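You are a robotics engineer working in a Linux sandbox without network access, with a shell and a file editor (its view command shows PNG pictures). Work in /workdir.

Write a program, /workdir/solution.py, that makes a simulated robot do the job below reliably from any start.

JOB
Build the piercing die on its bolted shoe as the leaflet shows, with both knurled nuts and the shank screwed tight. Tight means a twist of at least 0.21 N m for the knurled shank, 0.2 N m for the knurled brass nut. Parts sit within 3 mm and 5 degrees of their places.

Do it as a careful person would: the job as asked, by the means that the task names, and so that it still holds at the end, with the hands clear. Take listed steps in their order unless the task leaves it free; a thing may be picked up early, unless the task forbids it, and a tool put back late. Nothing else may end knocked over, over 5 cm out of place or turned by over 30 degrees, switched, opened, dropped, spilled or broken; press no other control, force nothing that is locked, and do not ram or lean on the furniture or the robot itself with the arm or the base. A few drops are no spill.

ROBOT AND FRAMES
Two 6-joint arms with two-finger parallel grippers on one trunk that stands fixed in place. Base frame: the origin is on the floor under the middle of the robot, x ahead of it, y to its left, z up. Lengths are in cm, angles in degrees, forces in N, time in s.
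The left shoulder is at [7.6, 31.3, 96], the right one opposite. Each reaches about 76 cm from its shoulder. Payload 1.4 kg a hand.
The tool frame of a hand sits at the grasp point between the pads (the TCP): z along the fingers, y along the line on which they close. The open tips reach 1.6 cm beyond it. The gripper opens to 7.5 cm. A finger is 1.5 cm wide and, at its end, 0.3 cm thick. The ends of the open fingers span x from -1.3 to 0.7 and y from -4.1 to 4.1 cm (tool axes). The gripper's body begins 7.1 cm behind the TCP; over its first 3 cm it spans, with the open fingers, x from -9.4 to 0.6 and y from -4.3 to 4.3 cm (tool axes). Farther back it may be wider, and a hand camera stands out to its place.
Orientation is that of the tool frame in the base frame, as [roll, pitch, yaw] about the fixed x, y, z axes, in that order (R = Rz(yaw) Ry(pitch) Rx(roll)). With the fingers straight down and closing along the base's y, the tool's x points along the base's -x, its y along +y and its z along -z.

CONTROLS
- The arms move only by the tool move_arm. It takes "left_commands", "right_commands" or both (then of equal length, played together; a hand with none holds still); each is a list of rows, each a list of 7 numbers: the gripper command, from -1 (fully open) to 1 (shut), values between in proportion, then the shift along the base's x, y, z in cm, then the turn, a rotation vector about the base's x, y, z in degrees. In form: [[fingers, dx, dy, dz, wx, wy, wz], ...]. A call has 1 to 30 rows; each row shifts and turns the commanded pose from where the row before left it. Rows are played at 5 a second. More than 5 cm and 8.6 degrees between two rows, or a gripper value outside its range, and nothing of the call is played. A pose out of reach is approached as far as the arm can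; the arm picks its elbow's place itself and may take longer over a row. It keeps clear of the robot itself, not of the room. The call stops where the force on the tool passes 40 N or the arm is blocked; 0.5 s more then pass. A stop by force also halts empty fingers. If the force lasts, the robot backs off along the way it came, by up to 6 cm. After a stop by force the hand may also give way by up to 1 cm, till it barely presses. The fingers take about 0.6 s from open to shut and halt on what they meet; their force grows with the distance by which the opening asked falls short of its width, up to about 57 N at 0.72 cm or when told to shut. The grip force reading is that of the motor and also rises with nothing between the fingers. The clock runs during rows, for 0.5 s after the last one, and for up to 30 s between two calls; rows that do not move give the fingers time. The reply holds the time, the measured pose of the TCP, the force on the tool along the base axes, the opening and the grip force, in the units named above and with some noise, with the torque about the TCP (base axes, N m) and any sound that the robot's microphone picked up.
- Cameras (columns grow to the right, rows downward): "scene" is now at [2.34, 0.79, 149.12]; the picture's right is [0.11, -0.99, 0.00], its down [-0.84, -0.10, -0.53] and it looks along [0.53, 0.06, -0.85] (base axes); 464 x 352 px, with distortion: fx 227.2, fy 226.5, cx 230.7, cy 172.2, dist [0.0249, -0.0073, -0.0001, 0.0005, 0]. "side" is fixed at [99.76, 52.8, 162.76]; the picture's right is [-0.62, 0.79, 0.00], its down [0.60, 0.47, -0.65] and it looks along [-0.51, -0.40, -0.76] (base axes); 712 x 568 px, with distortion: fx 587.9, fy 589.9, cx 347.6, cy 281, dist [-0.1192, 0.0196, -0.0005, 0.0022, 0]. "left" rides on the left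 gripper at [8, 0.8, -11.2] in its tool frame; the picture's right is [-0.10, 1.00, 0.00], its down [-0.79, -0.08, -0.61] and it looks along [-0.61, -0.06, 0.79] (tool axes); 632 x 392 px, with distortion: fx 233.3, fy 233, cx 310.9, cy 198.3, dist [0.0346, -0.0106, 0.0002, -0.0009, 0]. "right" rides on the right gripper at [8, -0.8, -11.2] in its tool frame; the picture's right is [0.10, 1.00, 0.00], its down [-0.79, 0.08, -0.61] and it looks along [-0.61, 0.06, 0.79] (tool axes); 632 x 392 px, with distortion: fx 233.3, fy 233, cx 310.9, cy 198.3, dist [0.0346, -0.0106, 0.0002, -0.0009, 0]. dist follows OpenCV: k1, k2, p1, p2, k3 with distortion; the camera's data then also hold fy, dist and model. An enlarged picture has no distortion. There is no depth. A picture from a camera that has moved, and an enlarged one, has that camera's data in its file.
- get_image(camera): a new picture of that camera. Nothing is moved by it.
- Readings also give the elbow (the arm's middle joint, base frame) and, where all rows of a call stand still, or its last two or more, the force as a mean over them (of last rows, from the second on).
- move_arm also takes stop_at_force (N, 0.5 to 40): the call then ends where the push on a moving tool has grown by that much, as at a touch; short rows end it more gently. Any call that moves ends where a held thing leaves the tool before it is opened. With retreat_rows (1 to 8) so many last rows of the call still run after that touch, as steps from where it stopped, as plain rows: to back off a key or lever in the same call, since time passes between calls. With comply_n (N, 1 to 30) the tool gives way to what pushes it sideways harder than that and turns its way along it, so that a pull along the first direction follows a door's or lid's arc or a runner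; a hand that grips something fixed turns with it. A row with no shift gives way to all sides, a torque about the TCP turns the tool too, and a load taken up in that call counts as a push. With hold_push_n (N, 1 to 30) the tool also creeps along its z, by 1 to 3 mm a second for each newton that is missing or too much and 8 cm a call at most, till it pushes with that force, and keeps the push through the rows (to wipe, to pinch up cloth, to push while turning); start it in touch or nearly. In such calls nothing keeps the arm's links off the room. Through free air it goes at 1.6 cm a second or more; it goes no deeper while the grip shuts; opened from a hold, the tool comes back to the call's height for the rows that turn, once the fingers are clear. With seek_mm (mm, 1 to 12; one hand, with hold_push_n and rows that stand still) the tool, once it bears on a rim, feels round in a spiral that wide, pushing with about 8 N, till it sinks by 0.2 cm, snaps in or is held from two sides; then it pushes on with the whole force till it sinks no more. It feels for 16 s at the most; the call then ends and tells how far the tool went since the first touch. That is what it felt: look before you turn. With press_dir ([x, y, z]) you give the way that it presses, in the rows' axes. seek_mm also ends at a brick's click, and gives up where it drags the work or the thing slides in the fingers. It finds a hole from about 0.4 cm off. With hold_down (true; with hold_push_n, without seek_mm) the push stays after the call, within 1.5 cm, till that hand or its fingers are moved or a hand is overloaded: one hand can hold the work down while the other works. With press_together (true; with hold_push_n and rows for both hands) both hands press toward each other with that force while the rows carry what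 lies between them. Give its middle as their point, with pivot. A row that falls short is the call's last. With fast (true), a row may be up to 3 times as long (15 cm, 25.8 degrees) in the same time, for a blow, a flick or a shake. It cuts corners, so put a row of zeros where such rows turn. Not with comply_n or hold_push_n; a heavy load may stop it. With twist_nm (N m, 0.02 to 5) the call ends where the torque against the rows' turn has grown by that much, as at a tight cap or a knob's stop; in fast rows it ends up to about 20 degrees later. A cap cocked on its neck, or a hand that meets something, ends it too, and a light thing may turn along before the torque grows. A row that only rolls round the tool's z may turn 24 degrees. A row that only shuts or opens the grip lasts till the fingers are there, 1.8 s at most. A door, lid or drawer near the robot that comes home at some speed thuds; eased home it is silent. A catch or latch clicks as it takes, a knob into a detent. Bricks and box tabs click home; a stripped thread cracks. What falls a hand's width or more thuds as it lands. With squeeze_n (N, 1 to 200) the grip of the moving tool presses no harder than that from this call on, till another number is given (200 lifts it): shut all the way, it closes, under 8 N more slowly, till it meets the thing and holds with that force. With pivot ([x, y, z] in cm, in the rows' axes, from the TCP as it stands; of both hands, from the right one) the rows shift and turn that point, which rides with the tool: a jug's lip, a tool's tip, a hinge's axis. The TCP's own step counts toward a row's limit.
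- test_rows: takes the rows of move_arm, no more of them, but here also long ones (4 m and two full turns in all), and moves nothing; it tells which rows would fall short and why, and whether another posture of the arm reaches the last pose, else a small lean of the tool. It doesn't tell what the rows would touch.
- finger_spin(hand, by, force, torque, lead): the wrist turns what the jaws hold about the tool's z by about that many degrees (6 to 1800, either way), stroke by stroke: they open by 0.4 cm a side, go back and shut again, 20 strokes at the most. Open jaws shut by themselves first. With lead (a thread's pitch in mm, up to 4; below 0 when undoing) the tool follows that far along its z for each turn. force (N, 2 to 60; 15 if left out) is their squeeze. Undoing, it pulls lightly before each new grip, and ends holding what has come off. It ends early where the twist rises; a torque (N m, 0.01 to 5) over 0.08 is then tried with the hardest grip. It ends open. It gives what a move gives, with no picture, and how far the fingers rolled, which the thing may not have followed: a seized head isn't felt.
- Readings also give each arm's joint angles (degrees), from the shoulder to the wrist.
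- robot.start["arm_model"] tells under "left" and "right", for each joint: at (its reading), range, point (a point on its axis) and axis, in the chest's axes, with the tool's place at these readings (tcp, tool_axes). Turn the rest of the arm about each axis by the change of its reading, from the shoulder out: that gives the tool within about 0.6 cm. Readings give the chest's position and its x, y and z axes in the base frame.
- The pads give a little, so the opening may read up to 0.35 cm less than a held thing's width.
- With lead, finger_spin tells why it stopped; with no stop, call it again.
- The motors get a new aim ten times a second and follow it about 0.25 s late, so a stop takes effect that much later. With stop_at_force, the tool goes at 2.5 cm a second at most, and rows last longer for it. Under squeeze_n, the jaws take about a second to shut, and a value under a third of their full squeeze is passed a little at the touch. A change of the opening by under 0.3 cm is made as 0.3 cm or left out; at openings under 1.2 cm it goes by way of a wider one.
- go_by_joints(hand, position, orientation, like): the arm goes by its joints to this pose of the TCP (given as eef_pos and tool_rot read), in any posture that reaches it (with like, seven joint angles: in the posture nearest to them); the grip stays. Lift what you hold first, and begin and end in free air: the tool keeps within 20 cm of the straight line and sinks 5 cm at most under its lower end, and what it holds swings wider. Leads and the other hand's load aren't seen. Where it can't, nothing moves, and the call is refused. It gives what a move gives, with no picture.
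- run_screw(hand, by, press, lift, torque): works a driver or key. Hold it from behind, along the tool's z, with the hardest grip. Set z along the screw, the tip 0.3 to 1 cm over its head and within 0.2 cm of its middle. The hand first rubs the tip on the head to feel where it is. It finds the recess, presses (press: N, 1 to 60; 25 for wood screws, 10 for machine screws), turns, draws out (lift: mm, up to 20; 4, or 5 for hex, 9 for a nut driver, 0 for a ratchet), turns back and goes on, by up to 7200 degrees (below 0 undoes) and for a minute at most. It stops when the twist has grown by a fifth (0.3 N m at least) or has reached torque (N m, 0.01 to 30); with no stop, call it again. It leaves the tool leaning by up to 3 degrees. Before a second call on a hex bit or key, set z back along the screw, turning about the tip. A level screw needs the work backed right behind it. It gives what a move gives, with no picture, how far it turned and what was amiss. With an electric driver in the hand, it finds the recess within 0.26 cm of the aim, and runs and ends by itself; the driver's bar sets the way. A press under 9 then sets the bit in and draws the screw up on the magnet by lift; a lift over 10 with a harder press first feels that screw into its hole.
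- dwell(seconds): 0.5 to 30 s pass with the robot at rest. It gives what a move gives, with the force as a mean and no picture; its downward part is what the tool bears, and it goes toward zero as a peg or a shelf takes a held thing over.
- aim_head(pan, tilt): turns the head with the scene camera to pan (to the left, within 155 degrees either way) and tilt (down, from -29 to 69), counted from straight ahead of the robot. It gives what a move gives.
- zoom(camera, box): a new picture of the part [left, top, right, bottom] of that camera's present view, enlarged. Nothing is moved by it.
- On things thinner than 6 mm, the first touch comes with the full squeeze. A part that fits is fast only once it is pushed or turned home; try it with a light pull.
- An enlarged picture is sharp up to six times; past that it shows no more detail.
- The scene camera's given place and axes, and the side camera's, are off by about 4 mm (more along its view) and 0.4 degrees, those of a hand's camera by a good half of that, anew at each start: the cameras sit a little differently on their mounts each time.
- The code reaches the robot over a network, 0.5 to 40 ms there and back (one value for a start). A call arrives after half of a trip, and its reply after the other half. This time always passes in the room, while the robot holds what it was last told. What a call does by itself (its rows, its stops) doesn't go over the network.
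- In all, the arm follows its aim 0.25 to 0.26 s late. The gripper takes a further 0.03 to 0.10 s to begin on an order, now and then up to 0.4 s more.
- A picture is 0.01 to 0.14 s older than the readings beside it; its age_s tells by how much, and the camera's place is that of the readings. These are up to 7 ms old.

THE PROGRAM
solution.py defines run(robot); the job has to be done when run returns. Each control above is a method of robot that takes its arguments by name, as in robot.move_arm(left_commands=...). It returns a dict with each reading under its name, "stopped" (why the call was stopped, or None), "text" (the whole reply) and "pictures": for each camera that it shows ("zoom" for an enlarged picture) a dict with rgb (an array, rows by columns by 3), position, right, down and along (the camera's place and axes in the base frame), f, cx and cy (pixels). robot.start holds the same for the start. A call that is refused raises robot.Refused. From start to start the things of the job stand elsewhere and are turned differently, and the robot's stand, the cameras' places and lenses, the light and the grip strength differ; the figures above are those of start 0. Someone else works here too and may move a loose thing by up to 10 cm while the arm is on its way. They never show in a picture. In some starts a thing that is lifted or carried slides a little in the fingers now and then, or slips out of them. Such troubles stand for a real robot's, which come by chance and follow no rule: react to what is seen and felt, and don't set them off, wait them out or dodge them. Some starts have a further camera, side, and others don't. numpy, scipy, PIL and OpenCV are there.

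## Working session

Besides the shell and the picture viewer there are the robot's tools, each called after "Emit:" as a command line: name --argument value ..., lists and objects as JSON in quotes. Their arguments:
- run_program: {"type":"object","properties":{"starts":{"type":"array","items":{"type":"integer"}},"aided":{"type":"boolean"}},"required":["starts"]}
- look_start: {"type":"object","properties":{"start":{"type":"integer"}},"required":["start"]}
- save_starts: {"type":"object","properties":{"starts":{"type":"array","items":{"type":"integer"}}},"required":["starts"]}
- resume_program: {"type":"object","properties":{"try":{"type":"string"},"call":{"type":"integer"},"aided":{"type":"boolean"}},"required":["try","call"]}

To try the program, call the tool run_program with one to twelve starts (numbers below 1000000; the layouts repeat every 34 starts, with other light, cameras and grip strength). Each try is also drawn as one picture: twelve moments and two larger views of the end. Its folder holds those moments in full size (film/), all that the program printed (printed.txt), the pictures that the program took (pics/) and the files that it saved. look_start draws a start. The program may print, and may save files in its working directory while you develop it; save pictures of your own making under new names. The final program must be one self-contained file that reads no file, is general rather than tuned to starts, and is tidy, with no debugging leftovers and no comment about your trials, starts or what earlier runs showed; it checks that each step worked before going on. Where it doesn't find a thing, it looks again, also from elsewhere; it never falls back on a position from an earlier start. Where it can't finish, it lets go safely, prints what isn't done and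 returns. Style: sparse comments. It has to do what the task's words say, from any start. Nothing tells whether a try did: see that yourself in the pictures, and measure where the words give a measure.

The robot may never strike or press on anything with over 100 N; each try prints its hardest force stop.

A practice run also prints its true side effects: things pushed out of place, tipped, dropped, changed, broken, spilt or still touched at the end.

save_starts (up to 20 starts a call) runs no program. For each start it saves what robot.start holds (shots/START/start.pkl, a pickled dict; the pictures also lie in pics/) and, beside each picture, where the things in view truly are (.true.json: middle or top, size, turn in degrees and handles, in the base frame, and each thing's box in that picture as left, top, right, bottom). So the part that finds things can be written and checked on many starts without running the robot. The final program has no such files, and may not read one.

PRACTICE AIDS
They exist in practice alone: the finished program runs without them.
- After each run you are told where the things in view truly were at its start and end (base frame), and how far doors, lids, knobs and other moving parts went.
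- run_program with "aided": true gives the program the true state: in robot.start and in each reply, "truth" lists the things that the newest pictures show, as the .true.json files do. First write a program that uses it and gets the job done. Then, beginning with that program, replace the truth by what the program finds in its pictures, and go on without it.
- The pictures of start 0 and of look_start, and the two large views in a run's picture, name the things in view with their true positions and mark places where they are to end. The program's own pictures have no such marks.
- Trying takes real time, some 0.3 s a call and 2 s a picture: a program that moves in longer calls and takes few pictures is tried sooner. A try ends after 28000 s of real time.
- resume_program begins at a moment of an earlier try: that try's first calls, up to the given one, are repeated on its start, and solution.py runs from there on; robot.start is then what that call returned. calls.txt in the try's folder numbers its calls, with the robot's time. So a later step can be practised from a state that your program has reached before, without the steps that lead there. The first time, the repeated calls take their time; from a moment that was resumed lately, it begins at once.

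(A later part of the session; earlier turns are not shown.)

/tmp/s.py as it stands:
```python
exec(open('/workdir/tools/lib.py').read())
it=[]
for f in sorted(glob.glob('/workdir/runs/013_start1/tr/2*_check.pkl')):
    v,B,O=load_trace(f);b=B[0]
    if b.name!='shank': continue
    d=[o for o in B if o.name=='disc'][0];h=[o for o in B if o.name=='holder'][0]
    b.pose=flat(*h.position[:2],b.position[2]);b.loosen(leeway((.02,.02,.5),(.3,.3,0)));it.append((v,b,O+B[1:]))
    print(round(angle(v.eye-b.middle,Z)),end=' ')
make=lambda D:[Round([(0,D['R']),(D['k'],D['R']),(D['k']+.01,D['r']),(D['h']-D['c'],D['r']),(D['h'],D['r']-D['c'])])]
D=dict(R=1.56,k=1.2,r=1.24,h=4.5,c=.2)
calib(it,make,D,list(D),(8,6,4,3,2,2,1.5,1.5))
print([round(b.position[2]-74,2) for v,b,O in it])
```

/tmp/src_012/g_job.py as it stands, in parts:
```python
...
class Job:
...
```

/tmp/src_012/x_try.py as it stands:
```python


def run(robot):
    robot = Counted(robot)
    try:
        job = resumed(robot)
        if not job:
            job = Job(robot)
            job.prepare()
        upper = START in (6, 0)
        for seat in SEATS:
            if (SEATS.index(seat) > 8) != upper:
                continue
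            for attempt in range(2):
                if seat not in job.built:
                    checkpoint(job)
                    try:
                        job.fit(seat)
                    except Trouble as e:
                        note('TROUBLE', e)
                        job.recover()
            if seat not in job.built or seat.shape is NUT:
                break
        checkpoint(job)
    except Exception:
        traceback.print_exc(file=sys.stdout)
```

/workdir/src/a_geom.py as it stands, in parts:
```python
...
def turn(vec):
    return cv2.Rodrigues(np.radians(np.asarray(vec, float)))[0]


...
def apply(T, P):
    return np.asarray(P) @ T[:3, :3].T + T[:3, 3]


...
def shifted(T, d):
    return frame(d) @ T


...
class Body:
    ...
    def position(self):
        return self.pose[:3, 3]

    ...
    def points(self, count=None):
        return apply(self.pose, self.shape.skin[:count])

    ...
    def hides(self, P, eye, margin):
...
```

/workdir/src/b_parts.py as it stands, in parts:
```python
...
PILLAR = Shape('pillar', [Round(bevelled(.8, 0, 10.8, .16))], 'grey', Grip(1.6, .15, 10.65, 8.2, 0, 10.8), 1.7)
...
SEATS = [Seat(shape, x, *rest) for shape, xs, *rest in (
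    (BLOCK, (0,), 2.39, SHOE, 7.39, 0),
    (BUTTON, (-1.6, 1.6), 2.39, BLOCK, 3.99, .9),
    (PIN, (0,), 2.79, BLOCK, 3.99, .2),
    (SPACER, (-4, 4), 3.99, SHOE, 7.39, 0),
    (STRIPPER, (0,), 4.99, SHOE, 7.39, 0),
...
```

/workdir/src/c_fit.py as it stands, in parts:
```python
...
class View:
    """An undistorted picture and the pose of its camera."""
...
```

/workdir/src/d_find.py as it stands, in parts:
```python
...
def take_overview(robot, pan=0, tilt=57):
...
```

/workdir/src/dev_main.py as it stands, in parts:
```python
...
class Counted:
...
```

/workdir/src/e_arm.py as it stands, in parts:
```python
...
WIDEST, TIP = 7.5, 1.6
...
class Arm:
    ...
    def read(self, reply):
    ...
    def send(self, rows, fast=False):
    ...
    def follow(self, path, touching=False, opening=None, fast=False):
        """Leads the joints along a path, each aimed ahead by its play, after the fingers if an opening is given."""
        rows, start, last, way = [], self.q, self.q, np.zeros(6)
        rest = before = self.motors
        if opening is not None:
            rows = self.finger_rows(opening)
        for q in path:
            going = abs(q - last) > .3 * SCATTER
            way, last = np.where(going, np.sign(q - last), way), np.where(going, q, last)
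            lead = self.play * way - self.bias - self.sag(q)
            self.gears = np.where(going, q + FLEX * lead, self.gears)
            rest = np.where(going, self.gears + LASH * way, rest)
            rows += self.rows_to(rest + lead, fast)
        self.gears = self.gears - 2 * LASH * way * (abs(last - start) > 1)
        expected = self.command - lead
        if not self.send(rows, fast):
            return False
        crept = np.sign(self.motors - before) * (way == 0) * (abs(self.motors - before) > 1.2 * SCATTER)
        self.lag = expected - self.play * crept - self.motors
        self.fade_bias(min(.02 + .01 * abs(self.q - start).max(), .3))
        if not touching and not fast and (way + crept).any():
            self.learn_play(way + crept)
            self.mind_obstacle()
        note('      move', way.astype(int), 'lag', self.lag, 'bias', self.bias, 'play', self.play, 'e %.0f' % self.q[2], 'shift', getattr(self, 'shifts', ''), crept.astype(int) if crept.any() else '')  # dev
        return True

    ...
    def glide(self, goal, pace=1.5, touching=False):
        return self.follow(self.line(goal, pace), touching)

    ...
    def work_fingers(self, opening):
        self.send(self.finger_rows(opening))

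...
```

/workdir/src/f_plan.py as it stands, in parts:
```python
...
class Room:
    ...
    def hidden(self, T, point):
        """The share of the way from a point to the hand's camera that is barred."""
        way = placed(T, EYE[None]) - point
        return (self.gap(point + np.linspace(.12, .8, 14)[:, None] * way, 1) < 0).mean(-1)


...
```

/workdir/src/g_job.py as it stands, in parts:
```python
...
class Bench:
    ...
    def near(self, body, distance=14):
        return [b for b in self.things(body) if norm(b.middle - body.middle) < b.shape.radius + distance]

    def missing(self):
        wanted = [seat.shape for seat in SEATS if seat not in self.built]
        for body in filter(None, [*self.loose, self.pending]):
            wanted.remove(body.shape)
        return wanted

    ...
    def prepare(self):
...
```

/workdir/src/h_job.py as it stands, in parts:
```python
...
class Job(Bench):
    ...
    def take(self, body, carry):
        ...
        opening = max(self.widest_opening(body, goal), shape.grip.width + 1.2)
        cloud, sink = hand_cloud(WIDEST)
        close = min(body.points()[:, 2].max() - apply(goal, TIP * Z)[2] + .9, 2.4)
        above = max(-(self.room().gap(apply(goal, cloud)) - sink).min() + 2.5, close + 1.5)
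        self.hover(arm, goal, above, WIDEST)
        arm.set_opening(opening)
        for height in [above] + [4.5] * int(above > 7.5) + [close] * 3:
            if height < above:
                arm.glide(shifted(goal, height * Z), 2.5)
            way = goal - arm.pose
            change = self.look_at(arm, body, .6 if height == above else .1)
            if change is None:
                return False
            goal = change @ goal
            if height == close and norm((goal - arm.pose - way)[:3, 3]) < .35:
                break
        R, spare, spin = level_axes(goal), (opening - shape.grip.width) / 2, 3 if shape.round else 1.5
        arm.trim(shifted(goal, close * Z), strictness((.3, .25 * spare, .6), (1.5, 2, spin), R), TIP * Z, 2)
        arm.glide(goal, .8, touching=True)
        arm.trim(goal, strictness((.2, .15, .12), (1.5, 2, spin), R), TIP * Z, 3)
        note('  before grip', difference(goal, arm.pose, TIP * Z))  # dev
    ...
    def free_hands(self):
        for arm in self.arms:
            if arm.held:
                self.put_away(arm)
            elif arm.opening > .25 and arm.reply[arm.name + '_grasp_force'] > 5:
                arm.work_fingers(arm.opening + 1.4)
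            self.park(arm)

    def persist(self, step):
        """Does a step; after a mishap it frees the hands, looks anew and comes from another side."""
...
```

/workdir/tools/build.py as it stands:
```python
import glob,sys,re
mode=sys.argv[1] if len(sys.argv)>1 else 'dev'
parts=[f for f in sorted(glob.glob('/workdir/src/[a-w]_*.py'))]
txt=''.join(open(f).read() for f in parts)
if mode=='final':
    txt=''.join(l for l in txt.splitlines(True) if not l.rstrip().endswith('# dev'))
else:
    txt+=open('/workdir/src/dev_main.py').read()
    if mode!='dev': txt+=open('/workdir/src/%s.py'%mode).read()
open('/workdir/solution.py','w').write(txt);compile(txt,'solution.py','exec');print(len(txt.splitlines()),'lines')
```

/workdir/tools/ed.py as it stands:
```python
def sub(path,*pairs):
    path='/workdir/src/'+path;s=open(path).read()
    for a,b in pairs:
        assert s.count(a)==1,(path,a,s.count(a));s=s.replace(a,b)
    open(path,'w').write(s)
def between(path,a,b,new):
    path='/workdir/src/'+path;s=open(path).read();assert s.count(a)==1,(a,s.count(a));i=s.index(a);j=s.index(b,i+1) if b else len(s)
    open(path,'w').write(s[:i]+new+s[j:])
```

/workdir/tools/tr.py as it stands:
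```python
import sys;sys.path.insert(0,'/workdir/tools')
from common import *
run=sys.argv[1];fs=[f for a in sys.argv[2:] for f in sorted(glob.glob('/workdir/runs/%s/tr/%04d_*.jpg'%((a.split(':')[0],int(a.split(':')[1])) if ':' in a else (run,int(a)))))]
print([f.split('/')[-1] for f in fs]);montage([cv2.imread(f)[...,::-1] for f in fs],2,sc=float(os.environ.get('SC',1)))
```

```bash
cd /workdir && cat > /tmp/e3.py <<'EOF'
exec(open('/workdir/tools/ed.py').read())
sub('e_arm.py',
 ("""        expected = self.command - lead
        if not self.send(rows, fast):
""", """        expected, bends = self.command - lead, np.array([start, *path])[-9:, 2]
        # After a move with a nearly straight elbow, the hand takes a while to come to where it is read.
        if not touching and bends.min() < 37 and np.ptp(bends) > 5:
            rows += [[self.fingers] + [0.] * 6] * 8
        if not self.send(rows, fast):
"""),
)
sub('f_plan.py',
 ("np.linspace(.12, .8, 14)", "np.linspace(.12, .95, 17)"),
)
sub('g_job.py',
 ("""    def missing(self):
""", """    def screened(self, arm, body):
        P, eye = body.points(100), apply(arm.pose, arm.lens.eye)
        return np.any([other.hides(P, eye, 0) for other in self.near(body)] + [np.zeros(len(P))], 0).mean() > .75

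    def missing(self):
"""),
)
sub('h_job.py',
 ("""                arm.glide(shifted(goal, height * Z), 2.5)
            way = goal - arm.pose
""", """                arm.glide(shifted(goal, height * Z), 2.5)
                if self.screened(arm, body):
                    continue
            way = goal - arm.pose
"""),
)
EOF
python3 /tmp/e3.py && cat > src/x_rack.py <<'EOF'


def run(robot):
    robot.start = {**robot.start, 'pictures': {n: robot.get_image(camera=n)['pictures'][n] for n in ('left', 'right')}}
    robot = Counted(robot)
    try:
        job = Job(robot)
        for arm in job.arms:
            arm.work_fingers(WIDEST)
        job.prepare()
        job.loose = [b for b in job.loose if not (b.shape is PILLAR and b.position[2] < 75)] + [b for b in job.loose if b.shape is PILLAR and b.position[2] < 75]
        for seat in SEATS[9:11]:
            job.persist(partial(job.fit, seat))
        job.free_hands()
    except Exception:
        traceback.print_exc(file=sys.stdout)


PATIENCE = 450
EOF
python3 tools/build.py x_try && python3 tools/fake.py 9 | tail -2 && python3 tools/build.py x_rack; sed -n '42,47p' runs/022_start111/calls.txt
```

```text
2450 lines
9 t 1019 pics 257 calls 789
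2453 lines
42 67.9 s move_arm
43 69.0 s move_arm
44 70.0 s dwell
45 71.4 s move_arm
46 77.0 s move_arm
47 78.0 s aim_head
```

Emit:
resume_program --try "022_start111" --call 45 --aided false

```text
start 111: the program ran to its end; ended at 93 s after 44 calls; force stops 0; side effects: none; picture: runs/025_start111/film.png
truly, at the start (base frame, cm): black die block middle [44.6, 23.2, 74.8], turned 173.0 degrees; yellow stripper plate middle [44.6, 41.9, 74.4], turned 46.0 degrees; short locating pin middle [52.6, 39.3, 75.0], turned 155.0 degrees; red punch holder middle [41.2, -22.6, 76.2], turned -56.0 degrees; black backing disc middle [37.5, -39.8, 74.4], turned -151.0 degrees; guide pillar middle [65.2, 32.1, 80.0], turned -93.0 degrees; steel die button middle [39.1, 0.8, 74.8], turned -131.0 degrees; green spacer middle [64.2, 8.4, 74.5], turned -8.0 degrees; blue die spring middle [45.7, -42.4, 76.6], turned -35.0 degrees; brass guide bush middle [55.2, -45.5, 75.2], turned 125.0 degrees; piercing punch middle [64.7, 22.6, 77.2], turned -93.0 degrees; guide pillar middle [64.9, 27.1, 80.0], turned -93.0 degrees; steel die button middle [50.8, 30.3, 74.8], turned 83.0 degrees; green spacer middle [51.0, 14.8, 74.5], turned 36.0 degrees; blue die spring middle [62.6, -21.6, 76.6], turned 44.0 degrees; brass guide bush middle [54.2, -37.1, 75.2], turned -162.0 degrees
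truly, at the end (base frame, cm): black die block middle [44.6, 23.2, 74.8], turned 173.0 degrees; yellow stripper plate middle [44.6, 41.9, 74.4], turned 46.0 degrees; short locating pin middle [52.6, 39.3, 75.0], turned 155.0 degrees; red punch holder middle [41.2, -22.6, 76.2], turned -56.0 degrees; black backing disc middle [37.5, -39.8, 74.4], turned -151.0 degrees; guide pillar middle [65.2, 32.1, 80.0], turned -93.0 degrees; steel die button middle [39.1, 0.8, 74.8], turned -131.0 degrees; green spacer middle [64.2, 8.4, 74.5], turned -8.0 degrees; blue die spring middle [45.7, -42.4, 76.6], turned -35.0 degrees; brass guide bush middle [55.2, -45.5, 75.2], turned 125.0 degrees; piercing punch middle [64.7, 22.6, 77.2], turned -93.0 degrees; guide pillar middle [65.7, 25.8, 82.2], turned -96.0 degrees; steel die button middle [50.8, 30.3, 74.8], turned 83.0 degrees; green spacer middle [51.0, 14.8, 74.5], turned 36.0 degrees; blue die spring middle [62.6, -21.6, 76.6], turned 44.0 degrees; brass guide bush middle [54.2, -37.1, 75.2], turned -162.0 degrees
```

```bash
cd /workdir; grep -v "^ *[0-9]* *[0-9]* *move" runs/025_start111/log.txt | cut -c1-170 | tail -32; cat runs/025_start111/printed.txt | tail
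```

```text
24 81   found stripper 1.09 [44.46 42.66 74.  ] [-0. -0.  1.]
24 81   found block 1.10 [44.53 23.91 74.  ] [-0. -0.  1.]
24 81   found spring 1.05 [ 45.73 -41.57  74.  ] [-0.  0.  1.]
24 81   found nut 1.03 [ 62.11 -44.27  74.  ] [-0.  0.  1.]
24 81   found disc 1.01 [ 37.49 -39.07  74.  ] [ 0. -0.  1.]
24 81   found spring 1.01 [ 62.56 -20.86  74.  ] [-0. -0.  1.]
24 81   found spacer 0.96 [64.14  9.19 74.  ] [ 0. -0.  1.]
24 81   found spacer 0.96 [50.91 15.57 74.  ] [-0. -0.  1.]
24 81   found nut 0.89 [45.37  1.52 74.  ] [ 0. -0.  1.]
24 81   found bush 0.84 [ 55.2  -44.68  74.  ] [ 0. -0.  1.]
24 81   found bush 0.82 [ 54.2  -36.27  74.  ] [ 0. -0.  1.]
24 81   found shank 0.77 [ 73.63 -46.41  75.69] [-0.85  0.51 -0.1 ]
24 81   found button 0.66 [39.01  1.54 74.  ] [ 0. -0.  1.]
24 81   found button 0.64 [50.67 31.04 74.  ] [0. 0. 1.]
24 81   found pin 0.66 [52.51 40.14 74.  ] [-0. -0.  1.]
Traceback (most recent call last):
  File "solution.py", line 2444, in run
    job.prepare()
    ~~~~~~~~~~~^^
  File "solution.py", line 1731, in prepare
    overview = take_overview(self.robot, pan, tilt)
  File "solution.py", line 916, in take_overview
    tiles.append(View(robot.zoom(camera='scene', box=box)['pictures']['zoom']))
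                      ~~~~~~~~~~^^^^^^^^^^^^^^^^^^^^^^^^^
  File "solution.py", line 2398, in call
    r = getattr(self.robot, name)(**kw)
Refused: 491.9 is not a number from 0 to 464
```

```bash
cd /workdir && cat > /tmp/e4.py <<'EOF'
exec(open('/workdir/tools/ed.py').read())
between('d_find.py', "    for top in np.arange(max(uv[:, 1].min() - 6, 0)", "    overview = Overview(tiles)",
"""    for top in np.arange(max(uv[:, 1].min() - 6, 0), uv[:, 1].max(), h - 4):
        band = np.clip(uv[abs(uv[:, 1] - top - h / 2) < h / 2 + 6, 0], 0, whole.size[0])
        for left in np.linspace(band.min(), band.max() - w, max(int((np.ptp(band) - 4) / (w - 4)), 0) + 1):
            corner = np.clip((left, top), 0, whole.size - (w, h))
            box = np.r_[corner, corner + (w, h)].round(1).tolist()
            tiles.append(View(robot.zoom(camera='scene', box=box)['pictures']['zoom']))
""")
EOF
python3 /tmp/e4.py; grep -A20 "^def take_overview" src/d_find.py; cat > /tmp/q8.py <<'EOF'
exec(open('/workdir/tools/lib.py').read())
class R:
    def __init__(s,d): s.d=d;s.n=0
    def aim_head(s,pan,tilt):
        p=dict(s.d['pictures']['scene']);p0,t0=s.d['head pan, tilt']
        M=turn(Z*pan)@turn(Y*(tilt-t0))@turn(-Z*p0)
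        for k in ('right','down','along'): p[k]=M@np.array(p[k])
        s.p=p;s.n=0
    def get_image(s,camera): return dict(pictures=dict(scene=s.p))
    def zoom(s,camera,box):
        h,w=s.p['rgb'].shape[:2];assert 0<=box[0]<box[2]<=w and 0<=box[1]<box[3]<=h,box;s.n+=1
        return dict(pictures=dict(zoom=s.p))
class Overview:
    def __init__(s,t): pass
    def keep_to(s,c): pass
    def table(s): pass
for s in range(20):
    r=R(pickle.load(open('/workdir/shots/%d/start.pkl'%s,'rb')));ns=[]
    for pan,tilt in ((0,57),(10,52),(-10,61)):
        take_overview(r,pan,tilt);ns.append(r.n)
    print(s,r.p['rgb'].shape[:2],round(r.p['f']),ns,end=' | ')
EOF
python3 /tmp/q8.py; python3 tools/build.py x_rack
```

```text
def take_overview(robot, pan=0, tilt=57):
    robot.aim_head(pan=pan, tilt=tilt)
    whole = View(robot.get_image(camera='scene')['pictures']['scene'])
    uv = whole.project(np.stack(np.meshgrid(np.arange(19, 85, 2.), np.arange(-82, 83, 2.), TABLE + 1), -1).reshape(-1, 3))
    uv = uv[whole.inside(uv, -4)]
    (w, h), tiles = whole.size * whole.f / 1100, []
    for top in np.arange(max(uv[:, 1].min() - 6, 0), uv[:, 1].max(), h - 4):
        band = np.clip(uv[abs(uv[:, 1] - top - h / 2) < h / 2 + 6, 0], 0, whole.size[0])
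        for left in np.linspace(band.min(), band.max() - w, max(int((np.ptp(band) - 4) / (w - 4)), 0) + 1):
            corner = np.clip((left, top), 0, whole.size - (w, h))
            box = np.r_[corner, corner + (w, h)].round(1).tolist()
            tiles.append(View(robot.zoom(camera='scene', box=box)['pictures']['zoom']))
    overview = Overview(tiles)
    overview.keep_to(overview.table())
    return overview


def find_parts(overview, known, wanted, upset=False, ghosts=()):
    """Finds as many as it can of the wanted shapes, the plain ones first so that they explain their edges."""
    known, wanted, found = list(known), list(wanted), []

0 (352, 464) 227 [17, 16, 16] | 1 (352, 464) 228 [15, 16, 16] | 2 (352, 464) 213 [17, 17, 17] | 3 (352, 464) 203 [17, 19, 18] | 4 (352, 464) 213 [17, 17, 17] | 5 (352, 464) 194 [17, 19, 19] | 6 (352, 464) 183 [17, 19, 19] | 7 (352, 464) 177 [17, 19, 19] | 8 (352, 464) 188 [17, 19, 19] | 9 (352, 464) 175 [17, 19, 19] | 10 (352, 464) 179 [17, 19, 19] | 11 (352, 464) 238 [15, 15, 15] | 12 (352, 464) 205 [17, 18, 17] | 13 (352, 464) 179 [17, 19, 19] | 14 (352, 464) 205 [17, 18, 18] | 15 (352, 464) 196 [17, 19, 18] | 16 (352, 464) 184 [17, 19, 19] | 17 (352, 464) 226 [17, 17, 16] | 18 (352, 464) 237 [15, 16, 15] | 19 (352, 464) 218 [17, 17, 17] | 2453 lines
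```

Emit:
resume_program --try "022_start111" --call 45 --aided false

```text
start 111: the program ran to its end; ended at 210 s after 125 calls; force stops 0; side effects: none; picture: runs/026_start111/film.png
truly, at the start (base frame, cm): black die block middle [44.6, 23.2, 74.8], turned 173.0 degrees; yellow stripper plate middle [44.6, 41.9, 74.4], turned 46.0 degrees; short locating pin middle [52.6, 39.3, 75.0], turned 155.0 degrees; red punch holder middle [41.2, -22.6, 76.2], turned -56.0 degrees; black backing disc middle [37.5, -39.8, 74.4], turned -151.0 degrees; guide pillar middle [65.2, 32.1, 80.0], turned -93.0 degrees; steel die button middle [39.1, 0.8, 74.8], turned -131.0 degrees; green spacer middle [64.2, 8.4, 74.5], turned -8.0 degrees; blue die spring middle [45.7, -42.4, 76.6], turned -35.0 degrees; brass guide bush middle [55.2, -45.5, 75.2], turned 125.0 degrees; piercing punch middle [64.7, 22.6, 77.2], turned -93.0 degrees; guide pillar middle [64.9, 27.1, 80.0], turned -93.0 degrees; steel die button middle [50.8, 30.3, 74.8], turned 83.0 degrees; green spacer middle [51.0, 14.8, 74.5], turned 36.0 degrees; blue die spring middle [62.6, -21.6, 76.6], turned 44.0 degrees; brass guide bush middle [54.2, -37.1, 75.2], turned -162.0 degrees
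truly, at the end (base frame, cm): black die block middle [44.6, 23.2, 74.8], turned 173.0 degrees; yellow stripper plate middle [44.6, 41.9, 74.4], turned 46.0 degrees; short locating pin middle [52.6, 39.3, 75.0], turned 155.0 degrees; red punch holder middle [41.2, -22.6, 76.2], turned -56.0 degrees; black backing disc middle [37.5, -39.8, 74.4], turned -151.0 degrees; guide pillar middle [55.0, -13.5, 79.8], turned -141.0 degrees; steel die button middle [39.1, 0.8, 74.8], turned -131.0 degrees; green spacer middle [64.2, 8.4, 74.5], turned -8.0 degrees; blue die spring middle [45.7, -42.4, 76.6], turned -35.0 degrees; brass guide bush middle [55.2, -45.5, 75.2], turned 125.0 degrees; piercing punch middle [64.6, 22.6, 77.2], turned -93.0 degrees; guide pillar middle [55.0, 3.5, 79.8], turned -95.0 degrees; steel die button middle [50.8, 30.3, 74.8], turned 83.0 degrees; green spacer middle [51.0, 14.8, 74.5], turned 36.0 degrees; blue die spring middle [62.6, -21.6, 76.6], turned 44.0 degrees; brass guide bush middle [54.2, -37.1, 75.2], turned -162.0 degrees
```

```bash
cd /workdir; grep -v "^ *[0-9]* *[0-9]* *move" runs/026_start111/log.txt | grep -v "found [^p]\|found p[iu][n]" | cut -c1-170 | tail -60
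```

```text
4 80 mount [  8.11   0.84 -11.24]
5 80 mount [  8.12  -0.86 -11.29]
24 81   found pillar 0.71 [65.07 32.91 74.6 ] [ 0. -0.  1.]
42 91   found pillar 0.67 [64.95 32.89 74.6 ] [ 0. -0.  1.]
60 98   found pillar 0.60 [65.24 32.93 74.6 ] [ 0. -0.  1.]
60 98   found pillar 0.71 [68.75 27.91 74.  ] [ 0. -0.  1.]
62 116   assembly look left 0.89 hand [ 0.11  1.68 -0.62  1.12  2.47 -3.23]
65 128   assembly look right 0.82 hand [ 0.14  0.42 -0.1  -0.44  0.88  1.22]
67 131   assembly look right 0.86 hand [ 0.09 -0.   -0.11 -0.3   0.37  0.19]
69 134   assembly look right 0.88 hand [ 0.09 -0.07 -0.18 -0.13  0.34 -0.08]
69 134 PILLAR -8.5 left cost 7.3 tilt 50 elbow 90/61 [65.24 32.93 74.6 ] [ 0. -0.  1.] final
72 146   look pillar 0.78 body [-0.   -0.01 -0.    0.24 -0.33  0.  ] hand [ 0.03 -0.    0.25 -0.05 -0.02 -0.01]
74 148   look pillar 0.75 body [-0.   -0.    0.   -0.12 -0.27 -0.  ] hand [ 0.    0.07 -0.01  0.05  0.03  0.01]
78 152   before grip [-0.02  0.    0.19  0.04 -0.63  0.  ]
79 153   gripped 1.52 52.7 [-0.02  0.01  0.18  0.06 -0.62 -0.01]
84 162   seat look 0.98 0.81 held [-0.05  0.07  0.01  0.05  0.5  -0.  ] hand [ 0.25  0.23 -0.33  0.91 -0.01 -0.71]
87 163   seat look 0.98 0.76 held [-0.02  0.02  0.   -0.13 -0.13  0.  ] hand [ 0.18  0.12 -0.09  0.1  -0.02  0.04]
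87 163   hover [ 0.4  -0.13  0.7  -0.78 -0.62  0.24] 4.4
92 167   steered [-0.06  0.05  0.11  0.02  0.02 -1.  ] 1.9
93 169   dipped [-0.05  0.03 -0.28  0.07  0.13 -0.95]
94 170   dipped [ 0.02  0.04 -0.74  0.22  0.11 -0.75]
95 171   lowered [ 0.09 -0.06  0.07 -0.16 -0.47  0.16] 
97 173   check pillar 1.01 [ 0.04 -0.01  0.   -0.1  -0.13  0.  ] hand [-0.06 -0.06 -0.05  0.05  0.01 -0.02]
97 173 checkpoint {'move_arm': (29, 157), 'zoom': (62, 44), 'aim_head': (3, 25), 'get_image': (3, 3)} cpu 34
97 173 PILLAR 8.5 left cost 4.6 tilt 40 elbow 57/80 [68.75 27.91 74.  ] [ 0. -0.  1.] final
99 178   look pillar 0.47 body [ 0.31 -1.24  0.01  0.93  0.24 -0.  ] hand [-0.19  0.56 -1.    0.04  0.05  0.03]
100 178   look pillar 0.60 body [ 0.03 -0.42  0.    0.45 -0.27  0.  ] hand [-0.1   1.34 -1.49 -0.06  0.19  0.03]
100 178   look pillar 0.46 body [-0.01 -0.06  0.   -0.   -0.   -1.44] hand [ 0.03  0.22 -0.02  0.08 -0.03  0.07]
100 178   look pillar 0.48 body [-0.   -0.02  0.   -0.   -0.   -1.57] hand [-0.01  0.07 -0.13  0.03  0.03  0.05]
100 178   look pillar 0.40 body [ 0.    0.    0.   -0.   -0.   -2.48] hand [-0.01 -0.   -0.07  0.    0.02  0.06]
100 178   look pillar 0.45 body [-0.03 -0.05  0.    0.13 -0.08 -0.  ] hand [ 0.1   0.18 -0.09  0.03 -0.02  0.03]
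100 178   look pillar 0.32 body [-0.01 -0.03 -0.    0.   -0.   -2.74] hand [ 0.02  0.11 -0.    0.04 -0.02  0.09]
100 178   look pillar 0.47 body [-0.   -0.01  0.   -0.   -0.    1.17] hand [ 0.01  0.02 -0.    0.01  0.   -0.03]
100 178   look pillar 0.62 body [ 0.14 -1.13  0.92  0.71  2.66 -0.  ] hand [-0.04  0.18 -0.21  0.03 -0.01  0.01]
102 181   look pillar 0.56 body [-0.01  0.   -0.   -0.03 -0.31  0.  ] hand [ 0.21 -0.05 -0.   -0.01 -0.02 -0.01]
103 181   look pillar 0.59 body [-0.   0.   0.   0.  -0.2 -0. ] hand [ 0.3  -0.06 -0.02 -0.01  0.07 -0.  ]
103 181   look pillar 0.46 body [ 0.01  0.01  0.   -0.   -0.   -1.94] hand [-0.02 -0.04 -0.06 -0.02  0.02  0.05]
103 181   look pillar 0.44 body [ 0.01 -0.02 -0.   -0.   -0.    1.62] hand [-0.04  0.06  0.02  0.02  0.02 -0.04]
103 181   look pillar 0.44 body [ 0.    0.06  0.   -0.   -0.   -3.55] hand [ 0.01 -0.19 -0.11 -0.07  0.02  0.07]
103 181   look pillar 0.43 body [ 0.02  0.03 -0.   -0.   -0.    5.45] hand [-0.04 -0.11  0.02 -0.04  0.05 -0.16]
103 181   look pillar 0.57 body [-0.02 -0.02 -0.    0.39 -0.38 -0.  ] hand [ 0.06  0.05  0.02 -0.03  0.02 -0.  ]
103 181   look pillar 0.34 body [ 0.02 -0.04  0.    0.   -0.   -1.2 ] hand [-0.09  0.13 -0.14  0.04  0.05  0.04]
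103 181   look pillar 0.61 body [-0.36  0.06  0.18 -0.64 -3.9   0.  ] hand [ 0.06 -0.01 -0.04  0.    0.01 -0.  ]
108 187   before grip [-0.15 -0.    0.01  0.15 -0.28  0.12]
109 188   gripped 1.22 53.3 [-0.15  0.01 -0.    0.15 -0.28  0.18]
113 193   seat look 0.92 0.90 held [-1.41 -0.01  0.2   0.16 -8.57 -0.  ] hand [-0.11 -0.59  0.83  0.18  0.03 -0.32]
116 196   seat look 0.94 0.92 held [ 0.   -0.   -0.   -0.    0.05 -0.  ] hand [ 0.06 -0.01  0.04 -0.12  0.07 -0.1 ]
116 196   hover [-0.22 -0.17  0.08  0.06  0.43 -0.22] 4.9
117 197   steered [ 0.01 -0.02  0.15 -0.06 -0.11  1.8 ] 0.7
118 199   dipped [-0.02  0.04 -0.27  0.08  0.06  1.85]
119 200   dipped [ 0.05  0.02 -0.86  0.13  0.13  1.87]
120 201   lowered [ 0.07  0.01 -0.14 -0.12 -0.07  0.25] 
122 203   check pillar 0.93 [ 0.01  0.01  0.01 -0.29  0.33  0.  ] hand [-0.02  0.02 -0.05 -0.08  0.01 -0.02]
122 203 checkpoint {'move_arm': (45, 233), 'zoom': (71, 55), 'aim_head': (3, 25), 'get_image': (3, 3)} cpu 41
```

```bash
cd /workdir && awk '$1>=60 && $1<=66' runs/026_start111/log.txt | cut -c1-150 | grep -v found; grep "found shoe" runs/026_start111/log.txt runs/022_start111/log.txt; SC=.5 python3 tools/tr.py 026_start111 60
```

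```text
61 116       move [-1  1 -1 -1  1 -1] lag [-0.22  1.3  -2.22  1.54  0.12  0.21] bias [ 0.16 -0.39 -0.25  0.28 -0.3   0.1 ] play [0.28 1.05 0.44 0.41 0
62 116   assembly look left 0.89 hand [ 0.11  1.68 -0.62  1.12  2.47 -3.23]
63 122       move [ 1 -1  1  1  0  1] lag [ 0.35  0.47  1.15 -1.04 -0.05 -0.56] bias [-0.14 -0.48 -0.54  0.72 -0.19  0.36] play [0.29 0.95 0.46 0.38 0
64 128       move [ 1  1 -1 -1  1  1] lag [-0.52 -1.48  2.71 -1.14 -0.25  0.23] bias [ 0.45  0.12 -0.1  -0.1   0.2  -0.1 ] play [0.27 1.12 0.42 0.45 0
65 128   assembly look right 0.82 hand [ 0.14  0.42 -0.1  -0.44  0.88  1.22]
66 131       move [ 1 -1  1 -1 -1 -1] lag [ 0.04 -0.06  0.52 -0.64  0.11 -0.05] bias [ 0.16 -0.   -0.11  0.14  0.13 -0.01] play [0.27 1.1  0.42 0.45 0
runs/026_start111/log.txt:24 81   found shoe 0.87 [54.96 -4.24 74.  ] [ 0. -0.  1.]
runs/026_start111/log.txt:42 91   found shoe 0.88 [54.84 -4.26 74.  ] [ 0. -0.  1.]
runs/026_start111/log.txt:60 98   found shoe 0.88 [55.08 -4.24 74.  ] [-0.  0.  1.]
runs/022_start111/log.txt:17 9   found shoe 0.89 [54.95 -4.24 74.  ] [ 0. -0.  1.]
['0060_survey.jpg']
```

View /workdir/pics/m.png

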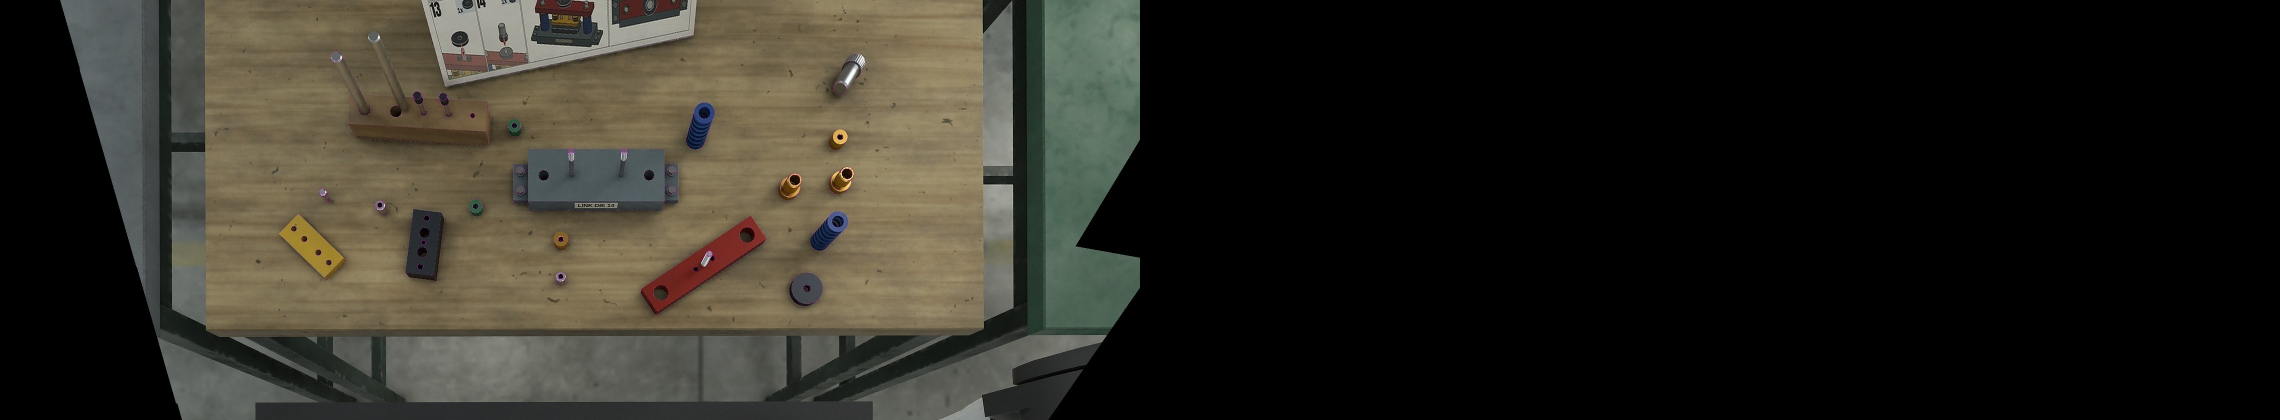

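```bash
cd /workdir && python3 tools/build.py x_try && wc -l solution.py && ls runs | tail -8
```

```text
2450 lines
2450 solution.py
022_start111
022_start118
023_start104
023_start118
024_start104
024_start118
025_start111
026_start111
```

```bash
cd /workdir && cat src/x_try.py && ls resume.txt 2>/dev/null; cp -r src /tmp/src_027
```

```text
_run = run
PATIENCE = 1900


def run(robot):
    robot = Counted(robot)
    job = resumed(robot)
    if not job:
        return _run(robot)
    try:
        job.build()
        job.free_hands()
    except Exception:
        traceback.print_exc(file=sys.stdout)
```

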